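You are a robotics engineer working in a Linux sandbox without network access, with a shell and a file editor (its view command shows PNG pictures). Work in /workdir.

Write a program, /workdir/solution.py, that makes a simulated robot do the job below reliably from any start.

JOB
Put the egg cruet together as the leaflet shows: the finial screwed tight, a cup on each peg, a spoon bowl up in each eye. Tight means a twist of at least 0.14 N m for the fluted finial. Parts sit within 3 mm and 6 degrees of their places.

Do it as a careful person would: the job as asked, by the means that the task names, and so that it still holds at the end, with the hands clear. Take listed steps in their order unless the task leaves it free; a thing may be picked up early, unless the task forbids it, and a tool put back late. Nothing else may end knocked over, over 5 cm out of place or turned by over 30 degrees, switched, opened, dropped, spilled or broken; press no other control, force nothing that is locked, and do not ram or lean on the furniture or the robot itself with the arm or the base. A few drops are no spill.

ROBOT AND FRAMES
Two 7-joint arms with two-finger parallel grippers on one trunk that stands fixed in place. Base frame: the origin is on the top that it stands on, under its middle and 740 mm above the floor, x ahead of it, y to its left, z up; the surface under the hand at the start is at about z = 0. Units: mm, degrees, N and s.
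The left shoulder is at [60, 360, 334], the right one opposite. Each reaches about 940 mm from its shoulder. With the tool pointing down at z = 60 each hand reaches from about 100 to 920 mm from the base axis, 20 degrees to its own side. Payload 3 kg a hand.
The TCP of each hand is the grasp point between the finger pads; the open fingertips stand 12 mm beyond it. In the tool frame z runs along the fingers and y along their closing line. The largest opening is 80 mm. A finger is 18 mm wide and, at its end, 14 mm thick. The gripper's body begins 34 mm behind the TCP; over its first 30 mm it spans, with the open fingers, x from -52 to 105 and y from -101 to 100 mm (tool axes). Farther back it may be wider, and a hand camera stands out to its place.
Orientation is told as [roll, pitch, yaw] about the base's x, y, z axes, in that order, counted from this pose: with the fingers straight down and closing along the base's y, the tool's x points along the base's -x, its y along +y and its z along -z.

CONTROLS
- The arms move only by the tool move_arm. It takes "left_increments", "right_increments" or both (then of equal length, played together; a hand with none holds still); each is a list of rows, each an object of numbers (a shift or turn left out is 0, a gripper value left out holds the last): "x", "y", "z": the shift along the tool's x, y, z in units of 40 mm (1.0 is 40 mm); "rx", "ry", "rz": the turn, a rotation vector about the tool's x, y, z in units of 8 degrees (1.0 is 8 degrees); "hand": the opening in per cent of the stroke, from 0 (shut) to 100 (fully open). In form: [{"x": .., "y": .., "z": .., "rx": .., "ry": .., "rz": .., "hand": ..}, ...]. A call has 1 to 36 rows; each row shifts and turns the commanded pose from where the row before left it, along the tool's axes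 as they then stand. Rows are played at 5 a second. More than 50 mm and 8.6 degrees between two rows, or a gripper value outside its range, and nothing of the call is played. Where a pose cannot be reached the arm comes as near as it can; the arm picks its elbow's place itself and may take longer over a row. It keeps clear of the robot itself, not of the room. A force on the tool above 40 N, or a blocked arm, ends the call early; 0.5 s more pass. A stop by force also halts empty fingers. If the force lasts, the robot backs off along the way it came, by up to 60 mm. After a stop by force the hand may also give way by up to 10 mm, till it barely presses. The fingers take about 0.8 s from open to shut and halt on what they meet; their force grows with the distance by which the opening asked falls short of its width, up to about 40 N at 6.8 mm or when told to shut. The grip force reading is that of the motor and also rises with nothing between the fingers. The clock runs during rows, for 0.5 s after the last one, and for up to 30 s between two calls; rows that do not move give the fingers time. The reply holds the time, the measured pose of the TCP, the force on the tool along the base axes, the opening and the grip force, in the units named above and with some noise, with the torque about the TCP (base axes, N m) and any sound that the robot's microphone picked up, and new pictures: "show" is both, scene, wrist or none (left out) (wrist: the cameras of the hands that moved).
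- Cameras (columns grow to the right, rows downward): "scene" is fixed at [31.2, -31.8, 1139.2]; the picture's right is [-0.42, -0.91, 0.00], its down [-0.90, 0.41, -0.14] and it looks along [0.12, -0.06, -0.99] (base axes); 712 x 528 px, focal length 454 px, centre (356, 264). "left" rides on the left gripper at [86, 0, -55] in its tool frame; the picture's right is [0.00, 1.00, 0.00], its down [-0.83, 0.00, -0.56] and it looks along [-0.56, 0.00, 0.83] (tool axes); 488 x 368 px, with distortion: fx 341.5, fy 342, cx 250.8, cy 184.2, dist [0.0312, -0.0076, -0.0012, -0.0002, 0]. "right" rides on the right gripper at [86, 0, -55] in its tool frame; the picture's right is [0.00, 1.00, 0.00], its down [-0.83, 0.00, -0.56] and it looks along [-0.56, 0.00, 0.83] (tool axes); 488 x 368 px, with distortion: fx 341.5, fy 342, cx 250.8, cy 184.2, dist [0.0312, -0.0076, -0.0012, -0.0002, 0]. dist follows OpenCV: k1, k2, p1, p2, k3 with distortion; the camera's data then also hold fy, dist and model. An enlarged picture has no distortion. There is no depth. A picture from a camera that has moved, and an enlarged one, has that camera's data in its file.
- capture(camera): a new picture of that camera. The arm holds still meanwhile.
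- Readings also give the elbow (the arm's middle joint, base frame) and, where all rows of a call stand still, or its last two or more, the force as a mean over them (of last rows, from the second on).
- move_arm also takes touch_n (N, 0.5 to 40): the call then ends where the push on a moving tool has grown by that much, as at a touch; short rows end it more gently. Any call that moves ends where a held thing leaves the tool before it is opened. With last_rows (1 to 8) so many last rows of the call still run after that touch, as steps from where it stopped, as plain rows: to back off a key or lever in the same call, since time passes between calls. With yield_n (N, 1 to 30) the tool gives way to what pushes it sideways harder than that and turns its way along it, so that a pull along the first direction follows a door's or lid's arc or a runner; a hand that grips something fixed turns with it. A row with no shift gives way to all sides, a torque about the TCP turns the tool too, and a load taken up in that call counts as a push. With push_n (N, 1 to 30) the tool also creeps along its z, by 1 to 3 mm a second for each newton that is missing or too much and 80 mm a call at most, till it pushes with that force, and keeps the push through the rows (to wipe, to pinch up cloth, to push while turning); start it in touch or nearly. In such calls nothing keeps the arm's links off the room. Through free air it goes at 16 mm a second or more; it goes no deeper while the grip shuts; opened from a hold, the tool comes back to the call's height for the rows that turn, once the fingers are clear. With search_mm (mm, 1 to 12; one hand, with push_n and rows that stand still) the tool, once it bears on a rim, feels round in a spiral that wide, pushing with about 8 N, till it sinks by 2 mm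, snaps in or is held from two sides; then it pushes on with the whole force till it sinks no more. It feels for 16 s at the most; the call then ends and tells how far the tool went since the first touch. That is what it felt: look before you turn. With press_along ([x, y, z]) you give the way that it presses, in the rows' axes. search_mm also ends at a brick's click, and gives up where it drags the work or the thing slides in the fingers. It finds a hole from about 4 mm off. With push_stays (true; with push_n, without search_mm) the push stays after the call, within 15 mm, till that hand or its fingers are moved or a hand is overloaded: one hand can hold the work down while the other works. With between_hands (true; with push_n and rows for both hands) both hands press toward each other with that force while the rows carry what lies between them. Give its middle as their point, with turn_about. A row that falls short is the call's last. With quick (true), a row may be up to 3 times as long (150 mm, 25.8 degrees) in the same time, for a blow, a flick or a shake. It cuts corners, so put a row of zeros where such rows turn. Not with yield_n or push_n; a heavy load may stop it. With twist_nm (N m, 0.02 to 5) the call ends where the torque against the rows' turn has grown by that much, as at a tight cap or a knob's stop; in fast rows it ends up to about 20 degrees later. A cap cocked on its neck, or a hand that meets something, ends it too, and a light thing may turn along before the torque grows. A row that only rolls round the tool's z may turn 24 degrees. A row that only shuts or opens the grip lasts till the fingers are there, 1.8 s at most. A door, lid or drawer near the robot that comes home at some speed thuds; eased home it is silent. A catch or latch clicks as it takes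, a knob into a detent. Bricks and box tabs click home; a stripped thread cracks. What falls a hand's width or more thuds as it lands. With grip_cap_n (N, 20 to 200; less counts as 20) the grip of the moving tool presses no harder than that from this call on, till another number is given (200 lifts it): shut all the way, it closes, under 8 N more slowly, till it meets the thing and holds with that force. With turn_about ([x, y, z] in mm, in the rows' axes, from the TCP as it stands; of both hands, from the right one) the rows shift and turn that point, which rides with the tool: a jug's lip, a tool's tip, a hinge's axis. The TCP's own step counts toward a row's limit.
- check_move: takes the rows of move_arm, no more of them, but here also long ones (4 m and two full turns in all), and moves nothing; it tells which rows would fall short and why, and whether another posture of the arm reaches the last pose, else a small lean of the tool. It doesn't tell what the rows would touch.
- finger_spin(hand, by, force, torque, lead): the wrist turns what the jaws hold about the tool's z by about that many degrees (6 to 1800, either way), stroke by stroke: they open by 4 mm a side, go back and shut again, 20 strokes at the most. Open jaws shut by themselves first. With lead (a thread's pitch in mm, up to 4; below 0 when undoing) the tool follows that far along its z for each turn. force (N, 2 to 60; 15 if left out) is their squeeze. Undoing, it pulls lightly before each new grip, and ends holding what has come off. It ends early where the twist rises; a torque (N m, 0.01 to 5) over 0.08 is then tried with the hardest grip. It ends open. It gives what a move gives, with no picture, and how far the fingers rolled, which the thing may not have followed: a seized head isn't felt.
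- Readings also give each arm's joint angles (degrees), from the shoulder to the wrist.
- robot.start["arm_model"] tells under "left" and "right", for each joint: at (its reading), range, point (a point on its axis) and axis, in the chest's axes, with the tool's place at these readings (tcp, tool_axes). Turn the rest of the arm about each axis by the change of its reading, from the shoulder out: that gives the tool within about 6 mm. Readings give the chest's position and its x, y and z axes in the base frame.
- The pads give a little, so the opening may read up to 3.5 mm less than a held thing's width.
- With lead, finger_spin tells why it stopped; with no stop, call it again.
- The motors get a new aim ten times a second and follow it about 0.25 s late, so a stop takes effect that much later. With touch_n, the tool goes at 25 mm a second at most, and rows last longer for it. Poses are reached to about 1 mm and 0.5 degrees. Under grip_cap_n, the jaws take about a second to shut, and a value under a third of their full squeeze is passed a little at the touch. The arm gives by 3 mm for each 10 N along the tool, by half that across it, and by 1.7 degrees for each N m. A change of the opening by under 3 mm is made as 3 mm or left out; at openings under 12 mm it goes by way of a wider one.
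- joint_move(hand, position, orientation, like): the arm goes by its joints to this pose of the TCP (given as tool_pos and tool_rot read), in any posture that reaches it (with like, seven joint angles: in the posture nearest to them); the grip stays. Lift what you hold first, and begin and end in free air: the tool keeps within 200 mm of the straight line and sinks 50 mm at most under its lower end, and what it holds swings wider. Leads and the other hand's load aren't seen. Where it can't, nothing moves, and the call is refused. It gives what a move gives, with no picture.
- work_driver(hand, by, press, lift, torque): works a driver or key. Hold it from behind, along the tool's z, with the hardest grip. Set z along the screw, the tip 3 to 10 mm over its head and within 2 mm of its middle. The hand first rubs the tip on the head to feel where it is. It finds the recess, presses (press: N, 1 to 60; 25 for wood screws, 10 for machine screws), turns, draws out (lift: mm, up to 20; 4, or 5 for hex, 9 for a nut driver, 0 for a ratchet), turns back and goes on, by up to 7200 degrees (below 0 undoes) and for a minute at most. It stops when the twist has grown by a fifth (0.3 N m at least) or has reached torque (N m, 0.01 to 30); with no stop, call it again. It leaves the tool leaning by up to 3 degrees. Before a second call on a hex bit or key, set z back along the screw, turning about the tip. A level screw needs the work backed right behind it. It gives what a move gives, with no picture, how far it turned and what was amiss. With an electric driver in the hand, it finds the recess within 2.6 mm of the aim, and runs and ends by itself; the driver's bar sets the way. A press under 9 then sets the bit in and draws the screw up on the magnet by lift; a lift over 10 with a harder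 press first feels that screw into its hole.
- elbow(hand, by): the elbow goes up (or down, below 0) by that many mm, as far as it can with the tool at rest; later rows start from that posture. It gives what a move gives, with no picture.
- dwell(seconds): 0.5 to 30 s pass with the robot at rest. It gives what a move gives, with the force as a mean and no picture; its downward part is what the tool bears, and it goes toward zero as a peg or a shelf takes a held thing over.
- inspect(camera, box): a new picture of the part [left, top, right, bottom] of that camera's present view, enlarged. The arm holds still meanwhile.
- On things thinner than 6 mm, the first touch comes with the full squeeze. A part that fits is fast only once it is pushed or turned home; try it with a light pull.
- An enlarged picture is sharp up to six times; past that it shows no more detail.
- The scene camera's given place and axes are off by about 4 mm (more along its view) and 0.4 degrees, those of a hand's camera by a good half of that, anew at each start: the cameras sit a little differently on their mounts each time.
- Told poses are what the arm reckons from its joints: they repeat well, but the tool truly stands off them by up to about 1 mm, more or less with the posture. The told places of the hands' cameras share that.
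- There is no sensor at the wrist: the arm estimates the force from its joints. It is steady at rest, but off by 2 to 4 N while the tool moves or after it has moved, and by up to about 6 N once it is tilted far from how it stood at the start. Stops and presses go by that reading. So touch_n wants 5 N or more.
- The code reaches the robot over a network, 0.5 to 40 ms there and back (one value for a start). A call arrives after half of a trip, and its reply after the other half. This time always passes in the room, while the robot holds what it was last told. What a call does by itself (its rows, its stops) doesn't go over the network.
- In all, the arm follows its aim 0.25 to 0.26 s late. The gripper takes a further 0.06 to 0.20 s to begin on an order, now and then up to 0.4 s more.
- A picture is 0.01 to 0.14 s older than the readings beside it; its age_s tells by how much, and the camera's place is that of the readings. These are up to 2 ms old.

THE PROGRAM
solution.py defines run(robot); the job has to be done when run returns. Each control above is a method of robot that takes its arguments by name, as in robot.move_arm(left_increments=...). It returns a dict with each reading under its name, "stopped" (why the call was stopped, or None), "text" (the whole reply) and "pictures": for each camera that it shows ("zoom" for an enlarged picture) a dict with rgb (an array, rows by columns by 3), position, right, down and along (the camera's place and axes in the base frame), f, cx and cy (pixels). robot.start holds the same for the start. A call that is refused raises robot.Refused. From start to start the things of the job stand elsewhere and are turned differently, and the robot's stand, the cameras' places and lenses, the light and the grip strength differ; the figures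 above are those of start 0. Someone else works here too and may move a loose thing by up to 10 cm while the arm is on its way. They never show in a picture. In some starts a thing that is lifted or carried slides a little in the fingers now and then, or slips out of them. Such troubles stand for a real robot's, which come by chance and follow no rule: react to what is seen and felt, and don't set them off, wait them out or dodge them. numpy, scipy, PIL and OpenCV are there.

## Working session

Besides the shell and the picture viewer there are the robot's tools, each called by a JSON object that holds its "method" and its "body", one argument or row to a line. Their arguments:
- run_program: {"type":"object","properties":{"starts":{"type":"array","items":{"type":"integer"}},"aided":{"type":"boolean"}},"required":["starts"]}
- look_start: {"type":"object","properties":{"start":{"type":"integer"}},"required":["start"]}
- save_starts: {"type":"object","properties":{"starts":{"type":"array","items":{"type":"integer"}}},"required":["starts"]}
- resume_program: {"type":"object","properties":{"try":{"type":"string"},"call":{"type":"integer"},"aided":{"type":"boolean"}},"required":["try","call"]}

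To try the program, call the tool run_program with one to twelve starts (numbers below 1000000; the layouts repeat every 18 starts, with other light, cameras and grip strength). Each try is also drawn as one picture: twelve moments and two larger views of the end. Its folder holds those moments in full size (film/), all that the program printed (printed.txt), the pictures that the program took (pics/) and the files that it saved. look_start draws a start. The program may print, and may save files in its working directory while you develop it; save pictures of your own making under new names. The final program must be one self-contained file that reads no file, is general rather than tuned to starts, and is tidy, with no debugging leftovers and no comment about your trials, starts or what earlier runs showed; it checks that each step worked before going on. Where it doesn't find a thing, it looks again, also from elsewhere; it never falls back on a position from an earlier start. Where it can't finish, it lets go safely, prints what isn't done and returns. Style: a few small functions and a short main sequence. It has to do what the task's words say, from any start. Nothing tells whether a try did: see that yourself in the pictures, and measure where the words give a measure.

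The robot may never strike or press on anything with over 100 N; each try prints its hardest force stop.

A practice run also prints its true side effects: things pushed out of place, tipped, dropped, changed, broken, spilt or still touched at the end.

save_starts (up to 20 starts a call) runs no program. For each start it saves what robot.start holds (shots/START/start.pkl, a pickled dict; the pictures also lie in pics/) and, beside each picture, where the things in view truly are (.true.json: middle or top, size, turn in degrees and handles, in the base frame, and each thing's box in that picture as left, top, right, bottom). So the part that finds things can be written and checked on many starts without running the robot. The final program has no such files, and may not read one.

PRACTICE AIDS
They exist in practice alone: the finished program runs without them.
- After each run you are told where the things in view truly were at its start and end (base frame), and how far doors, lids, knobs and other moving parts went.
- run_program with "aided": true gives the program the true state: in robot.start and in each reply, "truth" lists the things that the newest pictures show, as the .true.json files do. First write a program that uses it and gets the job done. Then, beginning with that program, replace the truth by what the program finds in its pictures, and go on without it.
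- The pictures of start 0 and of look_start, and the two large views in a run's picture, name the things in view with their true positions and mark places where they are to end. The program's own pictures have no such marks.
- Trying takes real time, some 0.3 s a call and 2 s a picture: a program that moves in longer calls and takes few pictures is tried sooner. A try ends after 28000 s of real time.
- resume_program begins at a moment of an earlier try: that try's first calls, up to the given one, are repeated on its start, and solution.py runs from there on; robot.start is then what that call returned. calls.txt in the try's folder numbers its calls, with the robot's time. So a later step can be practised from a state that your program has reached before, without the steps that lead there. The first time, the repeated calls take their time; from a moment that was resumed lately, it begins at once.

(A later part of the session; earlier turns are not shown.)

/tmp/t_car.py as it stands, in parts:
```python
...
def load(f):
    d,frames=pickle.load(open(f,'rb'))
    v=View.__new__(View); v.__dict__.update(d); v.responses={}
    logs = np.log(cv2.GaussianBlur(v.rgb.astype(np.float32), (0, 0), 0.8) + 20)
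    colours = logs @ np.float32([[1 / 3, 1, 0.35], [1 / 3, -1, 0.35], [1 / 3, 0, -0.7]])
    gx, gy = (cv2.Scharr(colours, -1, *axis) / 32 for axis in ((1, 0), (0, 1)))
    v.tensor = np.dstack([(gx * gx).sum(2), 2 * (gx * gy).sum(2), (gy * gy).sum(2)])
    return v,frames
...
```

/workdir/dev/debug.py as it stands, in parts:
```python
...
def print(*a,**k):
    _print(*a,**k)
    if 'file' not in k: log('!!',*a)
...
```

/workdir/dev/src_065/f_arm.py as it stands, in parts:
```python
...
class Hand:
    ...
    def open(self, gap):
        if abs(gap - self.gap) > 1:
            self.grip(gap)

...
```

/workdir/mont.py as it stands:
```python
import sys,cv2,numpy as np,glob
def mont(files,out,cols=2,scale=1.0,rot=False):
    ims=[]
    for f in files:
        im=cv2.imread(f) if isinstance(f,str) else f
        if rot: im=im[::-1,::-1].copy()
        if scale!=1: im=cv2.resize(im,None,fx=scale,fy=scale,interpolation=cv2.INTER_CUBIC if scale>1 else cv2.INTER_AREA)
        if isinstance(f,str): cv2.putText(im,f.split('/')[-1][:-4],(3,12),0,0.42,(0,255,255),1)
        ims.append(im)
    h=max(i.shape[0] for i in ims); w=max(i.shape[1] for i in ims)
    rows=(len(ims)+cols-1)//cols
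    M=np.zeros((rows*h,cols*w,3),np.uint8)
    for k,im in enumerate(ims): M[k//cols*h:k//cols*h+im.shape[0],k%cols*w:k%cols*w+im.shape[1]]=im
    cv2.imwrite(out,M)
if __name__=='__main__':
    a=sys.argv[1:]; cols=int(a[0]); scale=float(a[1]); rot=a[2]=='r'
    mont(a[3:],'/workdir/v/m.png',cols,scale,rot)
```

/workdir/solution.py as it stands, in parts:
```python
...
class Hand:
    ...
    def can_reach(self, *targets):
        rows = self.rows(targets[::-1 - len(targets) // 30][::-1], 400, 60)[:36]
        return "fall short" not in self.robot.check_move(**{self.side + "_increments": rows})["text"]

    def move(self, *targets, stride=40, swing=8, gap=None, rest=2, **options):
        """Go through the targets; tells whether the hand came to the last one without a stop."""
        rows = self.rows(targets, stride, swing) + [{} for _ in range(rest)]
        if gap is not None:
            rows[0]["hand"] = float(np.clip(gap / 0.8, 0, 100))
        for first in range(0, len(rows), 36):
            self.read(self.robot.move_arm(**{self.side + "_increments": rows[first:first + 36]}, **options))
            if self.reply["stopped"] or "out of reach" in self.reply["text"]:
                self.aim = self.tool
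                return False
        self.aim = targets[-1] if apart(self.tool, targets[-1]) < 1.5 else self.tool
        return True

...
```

{"method": "run_program", "body": {
  "starts": [324,325,326,327,328,331,334,354,355,357,358,373],
  "aided": false
}}

```text
start 324: the program ran to its end; ended at 1625 s after 865 calls; force stops 0; side effects: none; picture: runs/065_start324/film.png
truly, at the start (base frame, mm): spoon rest middle [450.0, 40.0, 24.0], turned -90.0 degrees; cream column middle [356.0, 79.0, 29.0], turned 113.0 degrees; spoon carrier middle [442.0, -339.0, 17.0], turned -66.0 degrees; black collar middle [97.0, 234.0, 7.0], turned -72.0 degrees; plated egg cup middle [273.0, 243.0, 36.0], turned 65.0 degrees; egg spoon middle [254.0, -365.0, 65.0], turned -90.0 degrees; plated egg cup middle [129.0, 158.0, 27.0], turned 52.0 degrees; egg spoon middle [254.0, -415.0, 65.0], turned -90.0 degrees; plated egg cup middle [438.0, 218.0, 36.0], turned -117.0 degrees; egg spoon middle [254.0, -465.0, 65.0], turned -90.0 degrees; plated egg cup middle [546.0, 273.0, 19.0], turned 4.0 degrees; egg spoon middle [314.0, -366.0, 65.0], turned -90.0 degrees; plated egg cup middle [481.0, 121.0, 36.0], turned 83.0 degrees; egg spoon middle [314.0, -415.0, 65.0], turned -90.0 degrees; plated egg cup middle [364.0, 200.0, 36.0], turned 132.0 degrees; egg spoon middle [314.0, -465.0, 65.0], turned -90.0 degrees
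truly, at the end (base frame, mm): spoon rest middle [356.0, -120.0, 40.0], turned -60.0 degrees; cream column middle [355.0, -121.0, 75.0], turned 168.0 degrees; spoon carrier middle [355.0, -120.0, 103.0], turned 31.0 degrees; plated egg cup middle [356.0, -196.0, 52.0], turned 6.0 degrees; egg spoon middle [370.0, -146.0, 101.0], turned 30.0 degrees; plated egg cup middle [289.0, -81.0, 52.0], turned 176.0 degrees; egg spoon middle [324.0, -120.0, 101.0], turned -90.0 degrees; plated egg cup middle [421.0, -159.0, 52.0], turned -132.0 degrees; egg spoon middle [340.0, -146.0, 101.0], turned -29.0 degrees; plated egg cup middle [355.0, -45.0, 52.0], turned -150.0 degrees; egg spoon middle [369.0, -94.0, 101.0], turned 150.0 degrees; plated egg cup middle [420.0, -81.0, 52.0], turned 38.0 degrees; egg spoon middle [384.0, -120.0, 101.0], turned 90.0 degrees; plated egg cup middle [289.0, -159.0, 52.0], turned 1.0 degrees; egg spoon middle [339.0, -94.0, 101.0], turned -149.0 degrees; fluted finial middle [355.0, -120.0, 146.0], turned 55.0 degrees
Trying anew: the cup is not where it was seen
Trying anew: the left hand did not get through: stopped in row 5 (left hand): the held thing left the tool; the commanded pose is now the measured one

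start 325: the program ran to its end; ended at 1693 s after 905 calls; force stops 0; side effects: none; picture: runs/065_start325/film.png
truly, at the start (base frame, mm): spoon rest middle [450.0, 40.0, 24.0], turned -90.0 degrees; cream column middle [320.0, 46.0, 29.0], turned -151.0 degrees; spoon carrier middle [446.0, -324.0, 17.0], turned -71.0 degrees; egg spoon middle [254.0, -365.0, 65.0], turned -90.0 degrees; plated egg cup middle [107.0, 75.0, 27.0], turned 19.0 degrees; egg spoon middle [254.0, -415.0, 65.0], turned -90.0 degrees; plated egg cup middle [366.0, 123.0, 36.0], turned 175.0 degrees; egg spoon middle [254.0, -465.0, 65.0], turned -90.0 degrees; plated egg cup middle [331.0, 237.0, 36.0], turned 89.0 degrees; egg spoon middle [314.0, -366.0, 65.0], turned -90.0 degrees; plated egg cup middle [482.0, 263.0, 36.0], turned -47.0 degrees; egg spoon middle [314.0, -415.0, 65.0], turned -90.0 degrees; plated egg cup middle [400.0, 323.0, 18.0], turned -1.0 degrees; egg spoon middle [314.0, -465.0, 65.0], turned -90.0 degrees; fluted finial middle [355.0, -280.0, 29.0], turned -90.0 degrees; cruet leaflet middle [628.0, -97.0, 133.0], turned -88.0 degrees
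truly, at the end (base frame, mm): spoon rest middle [355.0, -120.0, 40.0], turned -60.0 degrees; cream column middle [355.0, -120.0, 75.0], turned -61.0 degrees; spoon carrier middle [355.0, -119.0, 103.0], turned 31.0 degrees; plated egg cup middle [289.0, -159.0, 52.0], turned 110.0 degrees; egg spoon middle [371.0, -145.0, 101.0], turned 30.0 degrees; plated egg cup middle [421.0, -157.0, 52.0], turned -12.0 degrees; egg spoon middle [325.0, -120.0, 101.0], turned -89.0 degrees; plated egg cup middle [355.0, -196.0, 52.0], turned 158.0 degrees; egg spoon middle [341.0, -145.0, 101.0], turned -28.0 degrees; plated egg cup middle [290.0, -81.0, 52.0], turned -151.0 degrees; egg spoon middle [370.0, -92.0, 101.0], turned 150.0 degrees; plated egg cup middle [420.0, -82.0, 52.0], turned -47.0 degrees; egg spoon middle [385.0, -119.0, 101.0], turned 91.0 degrees; plated egg cup middle [355.0, -44.0, 52.0], turned 120.0 degrees; egg spoon middle [340.0, -94.0, 101.0], turned -149.0 degrees; fluted finial middle [355.0, -120.0, 146.0], turned 87.0 degrees
Trying anew: the finial is not where it was seen

start 326: the program ran to its end; ended at 1621 s after 860 calls; force stops 1, the hardest at 46 N; side effects: none; picture: runs/065_start326/film.png
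truly, at the start (base frame, mm): spoon rest middle [464.0, 38.0, 24.0], turned 93.0 degrees; cream column middle [373.0, 15.0, 29.0], turned -54.0 degrees; spoon carrier middle [482.0, -313.0, 17.0], turned 6.0 degrees; black collar middle [284.0, 141.0, 16.0], turned 58.0 degrees; egg spoon middle [254.0, -365.0, 65.0], turned -90.0 degrees; plated egg cup middle [219.0, 226.0, 36.0], turned -172.0 degrees; egg spoon middle [254.0, -415.0, 65.0], turned -90.0 degrees; plated egg cup middle [332.0, 103.0, 36.0], turned 95.0 degrees; egg spoon middle [254.0, -465.0, 65.0], turned -90.0 degrees; plated egg cup middle [383.0, 249.0, 36.0], turned -91.0 degrees; egg spoon middle [314.0, -366.0, 65.0], turned -90.0 degrees; plated egg cup middle [501.0, 134.0, 36.0], turned -36.0 degrees; egg spoon middle [314.0, -415.0, 65.0], turned -90.0 degrees; plated egg cup middle [322.0, 274.0, 36.0], turned -10.0 degrees; egg spoon middle [314.0, -465.0, 65.0], turned -90.0 degrees; fluted finial middle [494.0, -34.0, 22.0], turned 152.0 degrees
truly, at the end (base frame, mm): spoon rest middle [355.0, -120.0, 40.0], turned 166.0 degrees; cream column middle [356.0, -120.0, 75.0], turned -14.0 degrees; spoon carrier middle [356.0, -120.0, 103.0], turned 152.0 degrees; plated egg cup middle [290.0, -158.0, 52.0], turned -7.0 degrees; egg spoon middle [371.0, -146.0, 101.0], turned 30.0 degrees; plated egg cup middle [289.0, -82.0, 52.0], turned -51.0 degrees; egg spoon middle [326.0, -121.0, 101.0], turned -89.0 degrees; plated egg cup middle [356.0, -196.0, 52.0], turned 63.0 degrees; egg spoon middle [342.0, -146.0, 101.0], turned -29.0 degrees; plated egg cup middle [421.0, -83.0, 52.0], turned -61.0 degrees; egg spoon middle [370.0, -94.0, 101.0], turned 150.0 degrees; plated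 egg cup middle [421.0, -157.0, 52.0], turned -112.0 degrees; egg spoon middle [386.0, -120.0, 101.0], turned 90.0 degrees; plated egg cup middle [354.0, -44.0, 52.0], turned 51.0 degrees; egg spoon middle [339.0, -95.0, 101.0], turned -148.0 degrees; fluted finial middle [355.0, -120.0, 146.0], turned 19.0 degrees
Trying anew: the fingers met something at the collar

start 327: the program ran to its end; ended at 1498 s after 796 calls; force stops 0; side effects: none; picture: runs/065_start327/film.png
truly, at the start (base frame, mm): spoon rest middle [450.0, 40.0, 24.0], turned -90.0 degrees; cream column middle [328.0, 49.0, 29.0], turned 47.0 degrees; spoon carrier middle [450.0, -280.0, 17.0], turned -90.0 degrees; black collar middle [186.0, 244.0, 9.0], turned -85.0 degrees; plated egg cup middle [174.0, 2.0, 27.0], turned 109.0 degrees; egg spoon middle [254.0, -365.0, 65.0], turned -90.0 degrees; egg spoon middle [254.0, -415.0, 65.0], turned -90.0 degrees; plated egg cup middle [350.0, 135.0, 36.0], turned -90.0 degrees; egg spoon middle [254.0, -465.0, 65.0], turned -90.0 degrees; plated egg cup middle [492.0, 197.0, 36.0], turned -163.0 degrees; egg spoon middle [314.0, -366.0, 65.0], turned -90.0 degrees; plated egg cup middle [501.0, 275.0, 36.0], turned -23.0 degrees; egg spoon middle [314.0, -415.0, 65.0], turned -90.0 degrees; plated egg cup middle [417.0, 250.0, 36.0], turned 144.0 degrees; egg spoon middle [314.0, -465.0, 65.0], turned -90.0 degrees; fluted finial middle [494.0, -155.0, 22.0], turned -69.0 degrees
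truly, at the end (base frame, mm): spoon rest middle [354.0, -120.0, 40.0], turned -66.0 degrees; cream column middle [355.0, -121.0, 75.0], turned 18.0 degrees; spoon carrier middle [355.0, -120.0, 103.0], turned -88.0 degrees; plated egg cup middle [289.0, -83.0, 52.0], turned -162.0 degrees; egg spoon middle [371.0, -146.0, 101.0], turned 31.0 degrees; plated egg cup middle [289.0, -158.0, 52.0], turned 47.0 degrees; egg spoon middle [326.0, -122.0, 101.0], turned -89.0 degrees; plated egg cup middle [355.0, -44.0, 52.0], turned -75.0 degrees; egg spoon middle [341.0, -146.0, 101.0], turned -29.0 degrees; plated egg cup middle [421.0, -157.0, 52.0], turned -178.0 degrees; egg spoon middle [369.0, -94.0, 101.0], turned 149.0 degrees; plated egg cup middle [420.0, -82.0, 52.0], turned -53.0 degrees; egg spoon middle [385.0, -120.0, 101.0], turned 90.0 degrees; plated egg cup middle [355.0, -195.0, 52.0], turned 115.0 degrees; egg spoon middle [339.0, -95.0, 101.0], turned -148.0 degrees; fluted finial middle [355.0, -120.0, 146.0], turned 76.0 degrees
Trying anew: the cup is not where it was seen

start 328: the program ran to its end; ended at 1595 s after 846 calls; force stops 0; side effects: none; picture: runs/065_start328/film.png
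truly, at the start (base frame, mm): spoon rest middle [450.0, 40.0, 24.0], turned -90.0 degrees; cream column middle [381.0, 8.0, 29.0], turned -87.0 degrees; spoon carrier middle [462.0, -338.0, 17.0], turned 93.0 degrees; egg spoon middle [254.0, -365.0, 65.0], turned -90.0 degrees; plated egg cup middle [120.0, 245.0, 27.0], turned 70.0 degrees; egg spoon middle [254.0, -415.0, 65.0], turned -90.0 degrees; plated egg cup middle [343.0, 156.0, 36.0], turned -32.0 degrees; egg spoon middle [254.0, -465.0, 65.0], turned -90.0 degrees; plated egg cup middle [550.0, 279.0, 19.0], turned 96.0 degrees; egg spoon middle [314.0, -366.0, 65.0], turned -90.0 degrees; plated egg cup middle [421.0, 151.0, 36.0], turned 42.0 degrees; egg spoon middle [314.0, -415.0, 65.0], turned -90.0 degrees; plated egg cup middle [406.0, 233.0, 36.0], turned 80.0 degrees; egg spoon middle [314.0, -465.0, 65.0], turned -90.0 degrees; fluted finial middle [355.0, -280.0, 29.0], turned -90.0 degrees; cruet leaflet middle [629.0, -106.0, 133.0], turned -91.0 degrees
truly, at the end (base frame, mm): spoon rest middle [355.0, -121.0, 40.0], turned -74.0 degrees; cream column middle [355.0, -119.0, 75.0], turned -84.0 degrees; spoon carrier middle [355.0, -120.0, 103.0], turned -148.0 degrees; plated egg cup middle [289.0, -81.0, 52.0], turned -160.0 degrees; egg spoon middle [370.0, -145.0, 101.0], turned 31.0 degrees; plated egg cup middle [290.0, -159.0, 52.0], turned 26.0 degrees; egg spoon middle [325.0, -121.0, 101.0], turned -89.0 degrees; plated egg cup middle [355.0, -196.0, 52.0], turned -47.0 degrees; egg spoon middle [341.0, -146.0, 101.0], turned -28.0 degrees; plated egg cup middle [356.0, -45.0, 52.0], turned -95.0 degrees; egg spoon middle [369.0, -94.0, 101.0], turned 149.0 degrees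; plated egg cup middle [420.0, -158.0, 52.0], turned 87.0 degrees; egg spoon middle [384.0, -119.0, 101.0], turned 91.0 degrees; plated egg cup middle [420.0, -82.0, 52.0], turned 2.0 degrees; egg spoon middle [339.0, -95.0, 101.0], turned -148.0 degrees; fluted finial middle [355.0, -120.0, 146.0], turned -57.0 degrees
Trying anew: the cup is not where it was seen

start 331: the program ran to its end; ended at 1666 s after 875 calls; force stops 0; side effects: none; picture: runs/065_start331/film.png
truly, at the start (base frame, mm): spoon rest middle [450.0, 40.0, 24.0], turned -90.0 degrees; cream column middle [349.0, 55.0, 29.0], turned 83.0 degrees; spoon carrier middle [476.0, -336.0, 17.0], turned -87.0 degrees; black collar middle [119.0, -1.0, 7.0], turned 44.0 degrees; plated egg cup middle [137.0, 74.0, 27.0], turned -62.0 degrees; egg spoon middle [254.0, -365.0, 65.0], turned -90.0 degrees; plated egg cup middle [214.0, 13.0, 36.0], turned 179.0 degrees; egg spoon middle [254.0, -415.0, 65.0], turned -90.0 degrees; plated egg cup middle [549.0, 173.0, 18.0], turned -88.0 degrees; egg spoon middle [254.0, -465.0, 65.0], turned -90.0 degrees; plated egg cup middle [319.0, 241.0, 36.0], turned -70.0 degrees; egg spoon middle [314.0, -366.0, 65.0], turned -90.0 degrees; plated egg cup middle [398.0, 155.0, 36.0], turned -13.0 degrees; egg spoon middle [314.0, -415.0, 65.0], turned -90.0 degrees; egg spoon middle [314.0, -465.0, 65.0], turned -90.0 degrees; fluted finial middle [325.0, -315.0, 22.0], turned 85.0 degrees
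truly, at the end (base frame, mm): spoon rest middle [355.0, -120.0, 40.0], turned -73.0 degrees; cream column middle [355.0, -120.0, 75.0], turned 68.0 degrees; spoon carrier middle [355.0, -119.0, 103.0], turned 31.0 degrees; black collar middle [355.0, -120.0, 118.0], turned 44.0 degrees; plated egg cup middle [289.0, -81.0, 52.0], turned 28.0 degrees; egg spoon middle [370.0, -145.0, 101.0], turned 30.0 degrees; plated egg cup middle [355.0, -195.0, 52.0], turned 45.0 degrees; egg spoon middle [326.0, -120.0, 101.0], turned -90.0 degrees; plated egg cup middle [289.0, -158.0, 52.0], turned 0.0 degrees; egg spoon middle [341.0, -145.0, 101.0], turned -30.0 degrees; plated egg cup middle [421.0, -158.0, 52.0], turned -85.0 degrees; egg spoon middle [370.0, -94.0, 101.0], turned 150.0 degrees; plated egg cup middle [421.0, -83.0, 52.0], turned -43.0 degrees; egg spoon middle [384.0, -119.0, 101.0], turned 90.0 degrees; plated egg cup middle [355.0, -45.0, 52.0], turned 78.0 degrees; egg spoon middle [340.0, -94.0, 101.0], turned -149.0 degrees

start 334: the program ran to its end; ended at 1559 s after 824 calls; force stops 0; side effects: none; picture: runs/065_start334/film.png
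truly, at the start (base frame, mm): spoon rest middle [450.0, 40.0, 24.0], turned -90.0 degrees; cream column middle [378.0, 28.0, 29.0], turned -173.0 degrees; spoon carrier middle [418.0, -302.0, 17.0], turned 13.0 degrees; black collar middle [274.0, 72.0, 16.0], turned 51.0 degrees; egg spoon middle [254.0, -365.0, 65.0], turned -90.0 degrees; egg spoon middle [254.0, -415.0, 65.0], turned -90.0 degrees; plated egg cup middle [454.0, 163.0, 36.0], turned -167.0 degrees; egg spoon middle [254.0, -465.0, 65.0], turned -90.0 degrees; plated egg cup middle [323.0, 218.0, 36.0], turned 104.0 degrees; egg spoon middle [314.0, -366.0, 65.0], turned -90.0 degrees; plated egg cup middle [396.0, 233.0, 36.0], turned -84.0 degrees; egg spoon middle [314.0, -415.0, 65.0], turned -90.0 degrees; plated egg cup middle [483.0, 242.0, 36.0], turned -159.0 degrees; egg spoon middle [314.0, -465.0, 65.0], turned -90.0 degrees; fluted finial middle [497.0, -168.0, 22.0], turned -55.0 degrees; cruet leaflet middle [633.0, -99.0, 133.0], turned -89.0 degrees
truly, at the end (base frame, mm): spoon rest middle [355.0, -120.0, 40.0], turned -59.0 degrees; cream column middle [355.0, -120.0, 75.0], turned 75.0 degrees; spoon carrier middle [355.0, -119.0, 103.0], turned 90.0 degrees; plated egg cup middle [289.0, -159.0, 52.0], turned 0.0 degrees; egg spoon middle [370.0, -145.0, 101.0], turned 30.0 degrees; plated egg cup middle [355.0, -44.0, 52.0], turned 55.0 degrees; egg spoon middle [325.0, -120.0, 101.0], turned -90.0 degrees; plated egg cup middle [420.0, -159.0, 52.0], turned 177.0 degrees; egg spoon middle [340.0, -145.0, 101.0], turned -30.0 degrees; plated egg cup middle [421.0, -82.0, 52.0], turned 87.0 degrees; egg spoon middle [370.0, -94.0, 101.0], turned 149.0 degrees; plated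 egg cup middle [355.0, -196.0, 52.0], turned -55.0 degrees; egg spoon middle [385.0, -120.0, 101.0], turned 90.0 degrees; plated egg cup middle [289.0, -82.0, 52.0], turned -174.0 degrees; egg spoon middle [340.0, -93.0, 101.0], turned -150.0 degrees; fluted finial middle [355.0, -120.0, 146.0], turned 17.0 degrees

start 354: the program ran to its end; ended at 1607 s after 850 calls; force stops 0; side effects: none; picture: runs/065_start354/film.png
truly, at the start (base frame, mm): spoon rest middle [450.0, 40.0, 24.0], turned -90.0 degrees; cream column middle [373.0, 87.0, 29.0], turned -164.0 degrees; spoon carrier middle [482.0, -304.0, 17.0], turned 16.0 degrees; egg spoon middle [254.0, -365.0, 65.0], turned -90.0 degrees; plated egg cup middle [98.0, 77.0, 27.0], turned -82.0 degrees; egg spoon middle [254.0, -415.0, 65.0], turned -90.0 degrees; plated egg cup middle [324.0, 169.0, 36.0], turned 140.0 degrees; egg spoon middle [254.0, -465.0, 65.0], turned -90.0 degrees; plated egg cup middle [379.0, 248.0, 36.0], turned -128.0 degrees; egg spoon middle [314.0, -366.0, 65.0], turned -90.0 degrees; plated egg cup middle [457.0, 146.0, 36.0], turned -5.0 degrees; egg spoon middle [314.0, -415.0, 65.0], turned -90.0 degrees; plated egg cup middle [552.0, 206.0, 19.0], turned 70.0 degrees; egg spoon middle [314.0, -465.0, 65.0], turned -90.0 degrees; fluted finial middle [381.0, -332.0, 22.0], turned -50.0 degrees; cruet leaflet middle [630.0, -120.0, 133.0], turned -90.0 degrees
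truly, at the end (base frame, mm): spoon rest middle [354.0, -120.0, 40.0], turned -74.0 degrees; cream column middle [355.0, -120.0, 75.0], turned -150.0 degrees; spoon carrier middle [355.0, -120.0, 103.0], turned 149.0 degrees; plated egg cup middle [290.0, -81.0, 52.0], turned -91.0 degrees; egg spoon middle [370.0, -147.0, 101.0], turned 31.0 degrees; plated egg cup middle [289.0, -158.0, 52.0], turned 82.0 degrees; egg spoon middle [325.0, -120.0, 101.0], turned -91.0 degrees; plated egg cup middle [355.0, -196.0, 52.0], turned 95.0 degrees; egg spoon middle [340.0, -145.0, 101.0], turned -31.0 degrees; plated egg cup middle [420.0, -158.0, 52.0], turned 139.0 degrees; egg spoon middle [341.0, -94.0, 101.0], turned -151.0 degrees; plated egg cup middle [421.0, -83.0, 52.0], turned -35.0 degrees; egg spoon middle [385.0, -120.0, 101.0], turned 89.0 degrees; plated egg cup middle [355.0, -45.0, 52.0], turned -132.0 degrees; egg spoon middle [370.0, -95.0, 101.0], turned 150.0 degrees; fluted finial middle [355.0, -120.0, 146.0], turned 8.0 degrees
Trying anew: the spoon is not where it was seen

start 355: the program ran to its end; ended at 1648 s after 876 calls; force stops 0; side effects: none; picture: runs/065_start355/film.png
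truly, at the start (base frame, mm): spoon rest middle [450.0, 140.0, 24.0], turned -90.0 degrees; cream column middle [328.0, 162.0, 29.0], turned 162.0 degrees; spoon carrier middle [463.0, -214.0, 17.0], turned 31.0 degrees; black collar middle [286.0, 371.0, 16.0], turned -107.0 degrees; plated egg cup middle [172.0, 95.0, 27.0], turned -56.0 degrees; egg spoon middle [254.0, -265.0, 65.0], turned -90.0 degrees; egg spoon middle [254.0, -315.0, 65.0], turned -90.0 degrees; plated egg cup middle [333.0, 248.0, 36.0], turned -72.0 degrees; egg spoon middle [254.0, -365.0, 65.0], turned -90.0 degrees; plated egg cup middle [428.0, 379.0, 36.0], turned 168.0 degrees; egg spoon middle [314.0, -266.0, 65.0], turned -90.0 degrees; plated egg cup middle [406.0, 239.0, 36.0], turned -171.0 degrees; egg spoon middle [314.0, -315.0, 65.0], turned -90.0 degrees; plated egg cup middle [576.0, 400.0, 19.0], turned -48.0 degrees; egg spoon middle [314.0, -365.0, 65.0], turned -90.0 degrees; fluted finial middle [381.0, -178.0, 22.0], turned 63.0 degrees
truly, at the end (base frame, mm): spoon rest middle [354.0, -20.0, 40.0], turned -71.0 degrees; cream column middle [354.0, -20.0, 75.0], turned -139.0 degrees; spoon carrier middle [355.0, -20.0, 103.0], turned 149.0 degrees; plated egg cup middle [290.0, 18.0, 52.0], turned 34.0 degrees; egg spoon middle [370.0, -46.0, 101.0], turned 30.0 degrees; plated egg cup middle [290.0, -57.0, 52.0], turned -55.0 degrees; egg spoon middle [326.0, -20.0, 101.0], turned -91.0 degrees; plated egg cup middle [356.0, 56.0, 52.0], turned -28.0 degrees; egg spoon middle [340.0, -45.0, 101.0], turned -31.0 degrees; plated egg cup middle [420.0, -58.0, 52.0], turned 138.0 degrees; egg spoon middle [370.0, 6.0, 101.0], turned 150.0 degrees; plated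 egg cup middle [420.0, 17.0, 52.0], turned -155.0 degrees; egg spoon middle [384.0, -21.0, 101.0], turned 91.0 degrees; plated egg cup middle [354.0, -96.0, 52.0], turned -28.0 degrees; egg spoon middle [340.0, 6.0, 101.0], turned -151.0 degrees; fluted finial middle [355.0, -20.0, 146.0], turned -110.0 degrees
Trying anew: the finial is not where it was seen

start 357: the program ran to its end; ended at 812 s after 369 calls; force stops 0; side effects: none; picture: runs/065_start357/film.png
truly, at the start (base frame, mm): spoon rest middle [450.0, 240.0, 24.0], turned -90.0 degrees; cream column middle [321.0, 215.0, 29.0], turned -36.0 degrees; spoon carrier middle [466.0, -106.0, 17.0], turned -76.0 degrees; plated egg cup middle [257.0, 523.0, 18.0], turned -4.0 degrees; egg spoon middle [254.0, -165.0, 65.0], turned -90.0 degrees; plated egg cup middle [231.0, 312.0, 36.0], turned 177.0 degrees; egg spoon middle [254.0, -215.0, 65.0], turned -90.0 degrees; plated egg cup middle [318.0, 306.0, 36.0], turned -93.0 degrees; egg spoon middle [254.0, -265.0, 65.0], turned -90.0 degrees; plated egg cup middle [496.0, 525.0, 19.0], turned 90.0 degrees; egg spoon middle [314.0, -166.0, 65.0], turned -90.0 degrees; plated egg cup middle [426.0, 317.0, 36.0], turned -163.0 degrees; egg spoon middle [314.0, -215.0, 65.0], turned -90.0 degrees; plated egg cup middle [471.0, 408.0, 36.0], turned -177.0 degrees; egg spoon middle [314.0, -265.0, 65.0], turned -90.0 degrees; fluted finial middle [373.0, -112.0, 22.0], turned 18.0 degrees
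truly, at the end (base frame, mm): spoon rest middle [354.0, 80.0, 40.0], turned -60.0 degrees; cream column middle [355.0, 81.0, 75.0], turned 84.0 degrees; spoon carrier middle [355.0, 81.0, 103.0], turned -89.0 degrees; black collar middle [355.0, 80.0, 118.0], turned -141.0 degrees; plated egg cup middle [257.0, 523.0, 18.0], turned -4.0 degrees; egg spoon middle [254.0, -165.0, 65.0], turned -90.0 degrees; plated egg cup middle [231.0, 312.0, 36.0], turned 177.0 degrees; egg spoon middle [254.0, -215.0, 65.0], turned -90.0 degrees; plated egg cup middle [318.0, 306.0, 36.0], turned -93.0 degrees; egg spoon middle [254.0, -265.0, 65.0], turned -90.0 degrees; plated egg cup middle [496.0, 525.0, 19.0], turned 90.0 degrees; egg spoon middle [314.0, -166.0, 65.0], turned -90.0 degrees; plated egg cup middle [426.0, 317.0, 36.0], turned -163.0 degrees; egg spoon middle [314.0, -215.0, 65.0], turned -90.0 degrees; plated egg cup middle [471.0, 408.0, 36.0], turned -177.0 degrees; egg spoon middle [314.0, -265.0, 65.0], turned -90.0 degrees
Trying anew: the carrier is not in the fingers (opening 0.0 mm)
Trying anew: the finial is out of reach
Trying anew: the finial is out of reach
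Trying anew: the finial is out of reach
Trying anew: the finial is out of reach
Trying anew: the finial is out of reach
Trying anew: the finial is out of reach
Trying anew: the finial is out of reach
Giving up: the finial is out of reach. Not done: tightening the finial, placing the cups, placing the spoons.

start 358: the program ran to its end; ended at 1623 s after 847 calls; force stops 0; side effects: none; picture: runs/065_start358/film.png
truly, at the start (base frame, mm): spoon rest middle [450.0, 40.0, 24.0], turned -90.0 degrees; cream column middle [502.0, -253.0, 29.0], turned -71.0 degrees; spoon carrier middle [433.0, -321.0, 17.0], turned -180.0 degrees; plated egg cup middle [155.0, -4.0, 19.0], turned 87.0 degrees; egg spoon middle [254.0, -365.0, 65.0], turned -90.0 degrees; egg spoon middle [254.0, -415.0, 65.0], turned -90.0 degrees; plated egg cup middle [395.0, 182.0, 36.0], turned -179.0 degrees; egg spoon middle [254.0, -465.0, 65.0], turned -90.0 degrees; egg spoon middle [314.0, -366.0, 65.0], turned -90.0 degrees; plated egg cup middle [479.0, 210.0, 36.0], turned -84.0 degrees; egg spoon middle [314.0, -415.0, 65.0], turned -90.0 degrees; plated egg cup middle [451.0, 331.0, 19.0], turned 174.0 degrees; egg spoon middle [314.0, -465.0, 65.0], turned -90.0 degrees; fluted finial middle [501.0, -32.0, 22.0], turned 144.0 degrees; cruet leaflet middle [630.0, -120.0, 133.0], turned -90.0 degrees; cruet stand middle [355.0, -120.0, 73.0], turned -90.0 degrees
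truly, at the end (base frame, mm): spoon rest middle [355.0, -119.0, 40.0], turned -59.0 degrees; cream column middle [355.0, -119.0, 75.0], turned 157.0 degrees; spoon carrier middle [355.0, -120.0, 103.0], turned -89.0 degrees; plated egg cup middle [290.0, -157.0, 52.0], turned -36.0 degrees; egg spoon middle [371.0, -146.0, 101.0], turned 31.0 degrees; plated egg cup middle [420.0, -82.0, 52.0], turned 87.0 degrees; egg spoon middle [325.0, -121.0, 101.0], turned -89.0 degrees; plated egg cup middle [355.0, -195.0, 52.0], turned 152.0 degrees; egg spoon middle [342.0, -146.0, 101.0], turned -28.0 degrees; plated egg cup middle [420.0, -157.0, 52.0], turned -17.0 degrees; egg spoon middle [371.0, -94.0, 101.0], turned 150.0 degrees; plated egg cup middle [289.0, -82.0, 52.0], turned 139.0 degrees; egg spoon middle [385.0, -119.0, 101.0], turned 90.0 degrees; plated egg cup middle [355.0, -45.0, 52.0], turned -96.0 degrees; egg spoon middle [340.0, -95.0, 101.0], turned -150.0 degrees; fluted finial middle [355.0, -120.0, 146.0], turned 75.0 degrees
Trying anew: the cup is not where it was seen

start 373: the program ran to its end; ended at 1728 s after 880 calls; force stops 0; side effects: none; picture: runs/065_start373/film.png
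truly, at the start (base frame, mm): spoon rest middle [450.0, 140.0, 24.0], turned -90.0 degrees; cream column middle [328.0, 162.0, 29.0], turned 162.0 degrees; spoon carrier middle [463.0, -214.0, 17.0], turned 31.0 degrees; black collar middle [286.0, 371.0, 16.0], turned -107.0 degrees; plated egg cup middle [172.0, 95.0, 27.0], turned -56.0 degrees; egg spoon middle [254.0, -265.0, 65.0], turned -90.0 degrees; egg spoon middle [254.0, -315.0, 65.0], turned -90.0 degrees; plated egg cup middle [333.0, 248.0, 36.0], turned -72.0 degrees; egg spoon middle [254.0, -365.0, 65.0], turned -90.0 degrees; plated egg cup middle [428.0, 379.0, 36.0], turned 168.0 degrees; egg spoon middle [314.0, -266.0, 65.0], turned -90.0 degrees; plated egg cup middle [406.0, 239.0, 36.0], turned -171.0 degrees; egg spoon middle [314.0, -315.0, 65.0], turned -90.0 degrees; plated egg cup middle [576.0, 400.0, 19.0], turned -48.0 degrees; egg spoon middle [314.0, -365.0, 65.0], turned -90.0 degrees; fluted finial middle [381.0, -178.0, 22.0], turned 63.0 degrees
truly, at the end (base frame, mm): spoon rest middle [355.0, -19.0, 40.0], turned -60.0 degrees; cream column middle [355.0, -19.0, 75.0], turned -140.0 degrees; spoon carrier middle [355.0, -19.0, 103.0], turned 152.0 degrees; black collar middle [355.0, -20.0, 118.0], turned -32.0 degrees; plated egg cup middle [290.0, 18.0, 52.0], turned 34.0 degrees; egg spoon middle [370.0, -45.0, 101.0], turned 30.0 degrees; plated egg cup middle [290.0, -58.0, 52.0], turned -55.0 degrees; egg spoon middle [325.0, -20.0, 101.0], turned -88.0 degrees; plated egg cup middle [355.0, 56.0, 52.0], turned -28.0 degrees; egg spoon middle [341.0, -45.0, 101.0], turned -29.0 degrees; plated egg cup middle [420.0, -57.0, 52.0], turned 138.0 degrees; egg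 spoon middle [369.0, 7.0, 101.0], turned 152.0 degrees; plated egg cup middle [420.0, 19.0, 52.0], turned -155.0 degrees; egg spoon middle [384.0, -18.0, 101.0], turned 90.0 degrees; plated egg cup middle [355.0, -95.0, 52.0], turned -27.0 degrees; egg spoon middle [339.0, 6.0, 101.0], turned -150.0 degrees
```

```bash
cd /workdir; cmp solution.py dev/solution_065.py && echo same; awk 'NR>=285 {printf "%s:%s:%s  ", $1,$2,$4} END{print ""}' runs/065_start357/calls.txt | sed 's/move_arm/M/g; s/check_move/c/g'; ls runs/065_start357/pics | grep png | sort -n | tail -8; for f in $(ls runs/065_start357/pics | grep json | sort -n | tail -2); do tr -d ' \n' < runs/065_start357/pics/$f; echo; done
```

```text
same
285:533.6:c  286:533.6:inspect  287:535.2:M  288:536.5:M  289:537.8:M  290:539.9:M  291:541.0:M  292:542.9:M  293:544.5:M  294:544.5:inspect  295:544.8:c  296:547.9:M  297:549.4:M  298:549.4:capture  299:550.1:c  300:555.8:M  301:557.7:joint_move  302:559.2:M  303:559.3:c  304:564.8:M  305:566.4:joint_move  306:567.7:M  307:569.9:M  308:569.9:c  309:571.2:M  310:571.2:inspect  311:572.9:M  312:573.6:M  313:576.5:M  314:577.8:M  315:579.1:M  316:580.4:M  317:581.9:M  318:583.2:M  319:583.6:c  320:591.2:M  321:592.7:M  322:592.7:c  323:592.7:inspect  324:594.8:M  325:596.1:M  326:597.4:M  327:598.8:M  328:599.9:M  329:601.6:M  330:603.0:M  331:603.0:inspect  332:603.7:c  333:609.0:M  334:609.8:M  335:610.9:joint_move  336:612.2:M  337:613.9:M  338:613.9:c  339:616.6:M  340:617.9:M  341:619.2:M  342:620.5:M  343:621.9:M  344:688.6:finger_spin  345:689.5:M  346:691.2:M  347:691.5:c  348:699.3:M  349:700.0:M  350:701.6:joint_move  351:703.5:M  352:703.5:c  353:706.2:M  354:707.5:M  355:708.8:M  356:710.1:M  357:711.4:M  358:771.6:finger_spin  359:772.5:M  360:774.2:M  361:778.8:M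  362:780.1:M  363:784.9:M  364:789.4:M  365:794.0:M  366:798.4:M  367:803.1:M  368:807.3:M  369:811.5:M  
300_right.png
314_zoom.png
327_zoom.png
336_zoom.png
340_left.png
353_zoom.png
366_zoom.png
375_zoom.png
{"position":[421.2,148.9,130.0],"right":[0.7089,-0.7053,0.0066],"down":[0.0475,0.0571,0.9972],"along":[-0.7037,-0.7066,0.0739],"f":770.4,"cx":264.6,"cy":-41.8,"age_s":0.039}
{"position":[423.4,149.4,167.6],"right":[0.7097,-0.7045,0.0031],"down":[0.0568,0.0616,0.9965],"along":[-0.7022,-0.707,0.0838],"f":613.4,"cx":269.1,"cy":330.9,"age_s":0.027}
```

View /workdir/runs/065_start357/film.png

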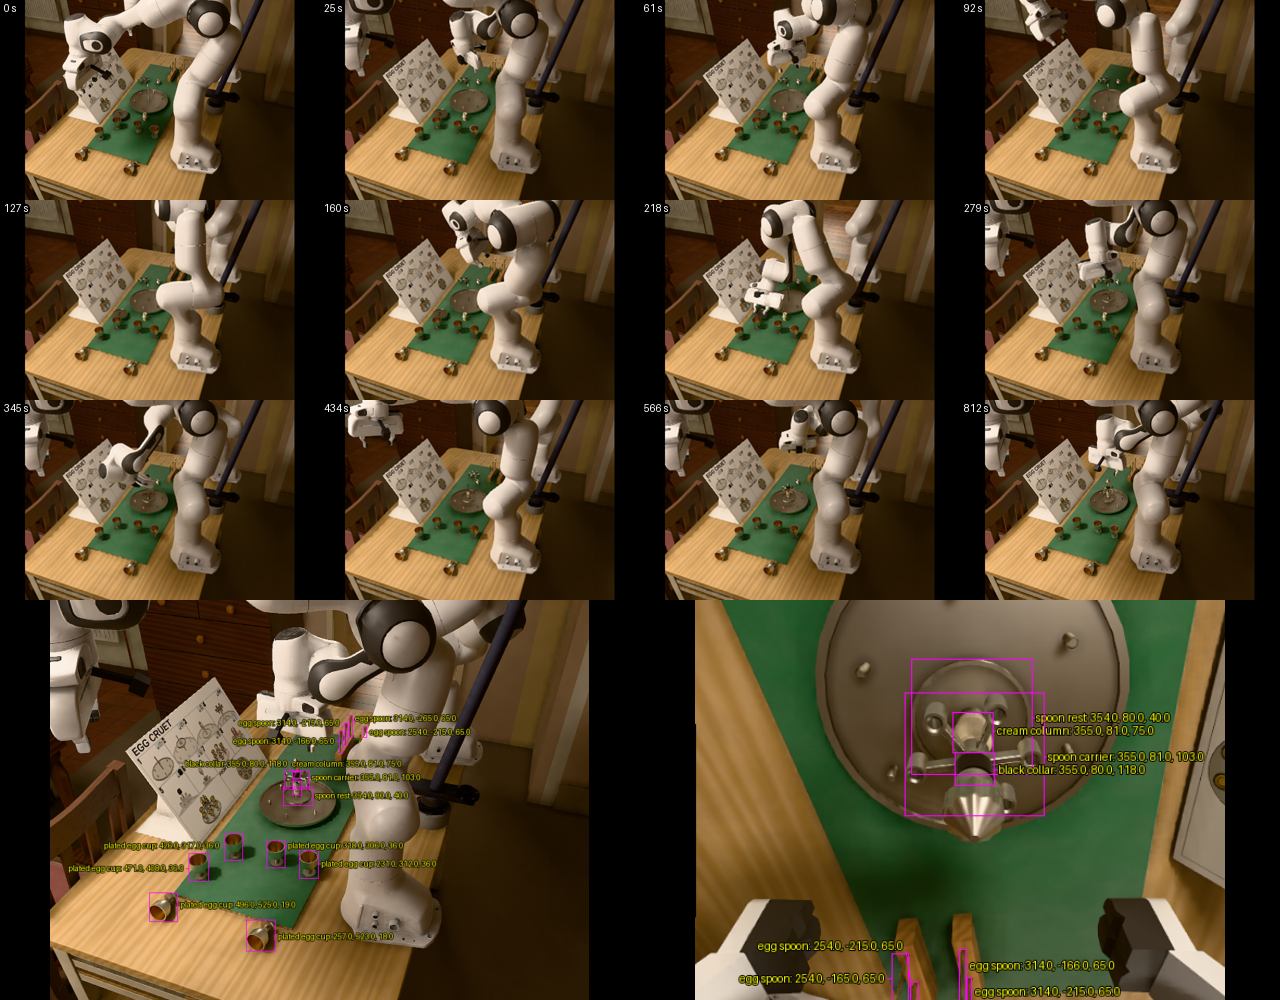

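{"method": "save_starts", "body": {
  "starts": [357]
}}

```text
shots/357: start.pkl, pics/000_scene.true.json, pics/000_right.true.json, pics/000_left.true.json
```

```bash
cd /workdir; python3 - <<'E'
import glob,json,numpy as np
for f in sorted(glob.glob('runs/065_start326/pics/*.json'),key=lambda f:int(f.split('/')[-1].split('_')[0])):
    n=int(f.split('/')[-1].split('_')[0]); d=json.load(open(f))
    if 180<n<330: print(f.split('/')[-1],np.round(d['position']),np.round(d['along'],1))
E
awk 'NR>=215 && NR<=290 {printf "%s:%s:%s  ", $1,$2,$4} END{print ""}' runs/065_start326/calls.txt | sed 's/move_arm/M/g; s/check_move/c/g'
```

```text
188_left.json [254.  40. 449.] [ 0. -0. -1.]
189_zoom.json [254.  40. 449.] [ 0. -0. -1.]
198_zoom.json [255.  46. 194.] [ 0.1  0.3 -1. ]
212_zoom.json [ 352. -114.  278.] [-0.2  0.3 -1. ]
221_zoom.json [ 352. -115.  240.] [-0.2  0.3 -1. ]
225_left.json [ 482. -314.  437.] [ 0.  0. -1.]
226_zoom.json [ 482. -314.  437.] [ 0.  0. -1.]
231_zoom.json [ 502. -312.  184.] [ 0.2  0.  -1. ]
243_zoom.json [ 338. -111.  269.] [-0.2  0.1 -1. ]
251_zoom.json [ 339. -110.  270.] [-0.2  0.1 -1. ]
255_left.json [285. 141. 436.] [-0.  0. -1.]
268_zoom.json [350. 123. 160.] [-0.3  0.1 -0.9]
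279_right.json [286. 139. 436.] [ 0.  0. -1.]
280_zoom.json [286. 139. 436.] [ 0.  0. -1.]
281_zoom.json [286. 139. 436.] [ 0.  0. -1.]
289_zoom.json [269.  74. 159.] [ 0.1  0.3 -0.9]
302_zoom.json [ 307. -169.  243.] [ 0.2  0.2 -0.9]
310_zoom.json [ 308. -169.  267.] [ 0.2  0.2 -0.9]
315_right.json [494. -31. 442.] [ 0.  0. -1.]
328_zoom.json [412.  -9. 141.] [ 0.5 -0.2 -0.8]
215:407.5:inspect  216:408.3:c  217:413.6:M  218:415.2:M  219:415.2:capture  220:416.6:c  221:421.7:M  222:423.7:joint_move  223:425.2:M  224:425.4:c  225:431.9:M  226:433.9:joint_move  227:435.4:M  228:437.6:M  229:437.6:c  230:439.2:M  231:439.2:inspect  232:440.7:M  233:441.4:M  234:444.1:M  235:446.1:M  236:447.4:M  237:447.6:c  238:455.4:M  239:456.7:M  240:458.2:M  241:458.3:capture  242:458.3:inspect  243:458.5:inspect  244:468.6:c  245:472.1:M  246:473.5:M  247:475.6:M  248:475.6:c  249:477.0:M  250:477.0:inspect  251:478.7:M  252:479.4:M  253:482.4:M  254:483.7:M  255:485.1:M  256:486.6:M  257:487.9:M  258:488.2:c  259:492.6:M  260:494.1:M  261:494.1:c  262:494.1:inspect  263:495.8:M  264:497.1:M  265:498.4:M  266:500.6:M  267:501.7:M  268:503.6:M  269:505.0:M  270:505.0:inspect  271:505.4:c  272:510.9:M  273:512.3:joint_move  274:513.9:M  275:513.9:capture  276:522.3:c  277:527.6:M  278:529.2:joint_move  279:530.7:M  280:530.8:c  281:535.9:M  282:537.7:joint_move  283:539.1:M  284:541.2:M  285:541.2:c  286:542.6:M  287:542.6:inspect  288:544.4:M  289:545.3:M  290:548.2:M  
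```

```bash
cd /workdir; P=runs/065_start326/pics; python3 mont.py 3 1 n $P/255_left.png $P/268_zoom.png $P/279_right.png $P/280_zoom.png $P/281_zoom.png $P/289_zoom.png; cp v/m.png v/m326.png; python3 - <<'E'
import cv2,glob,numpy as np
T=[]
for d in sorted(glob.glob('runs/065_start*')):
    if d.endswith('357'): continue
    import json
    fs=sorted(glob.glob(d+'/pics/*_zoom.json'),key=lambda f:int(f.split('/')[-1].split('_')[0]))
    calls=[l.split() for l in open(d+'/calls.txt')]
    last=max(i for i,c in enumerate(calls) if c[3]=='finger_spin')
    k=sum(c[3]=='inspect' for c in calls[:last])
    for f in (fs[k],fs[-1]):
        im=cv2.resize(cv2.imread(f[:-5]+'.png'),(244,184),interpolation=cv2.INTER_AREA)
        if json.load(open(f))['down'][2]>0: im=np.ascontiguousarray(im[::-1,::-1])
        cv2.putText(im,d[-3:],(4,16),0,.5,(0,255,255),1); T.append(im)
T+=[T[0]*0]*(-len(T)%6)
cv2.imwrite('v/fin.png',np.vstack([np.hstack(T[i:i+6]) for i in range(0,len(T),6)]))
E
```

```text
(no output)
```

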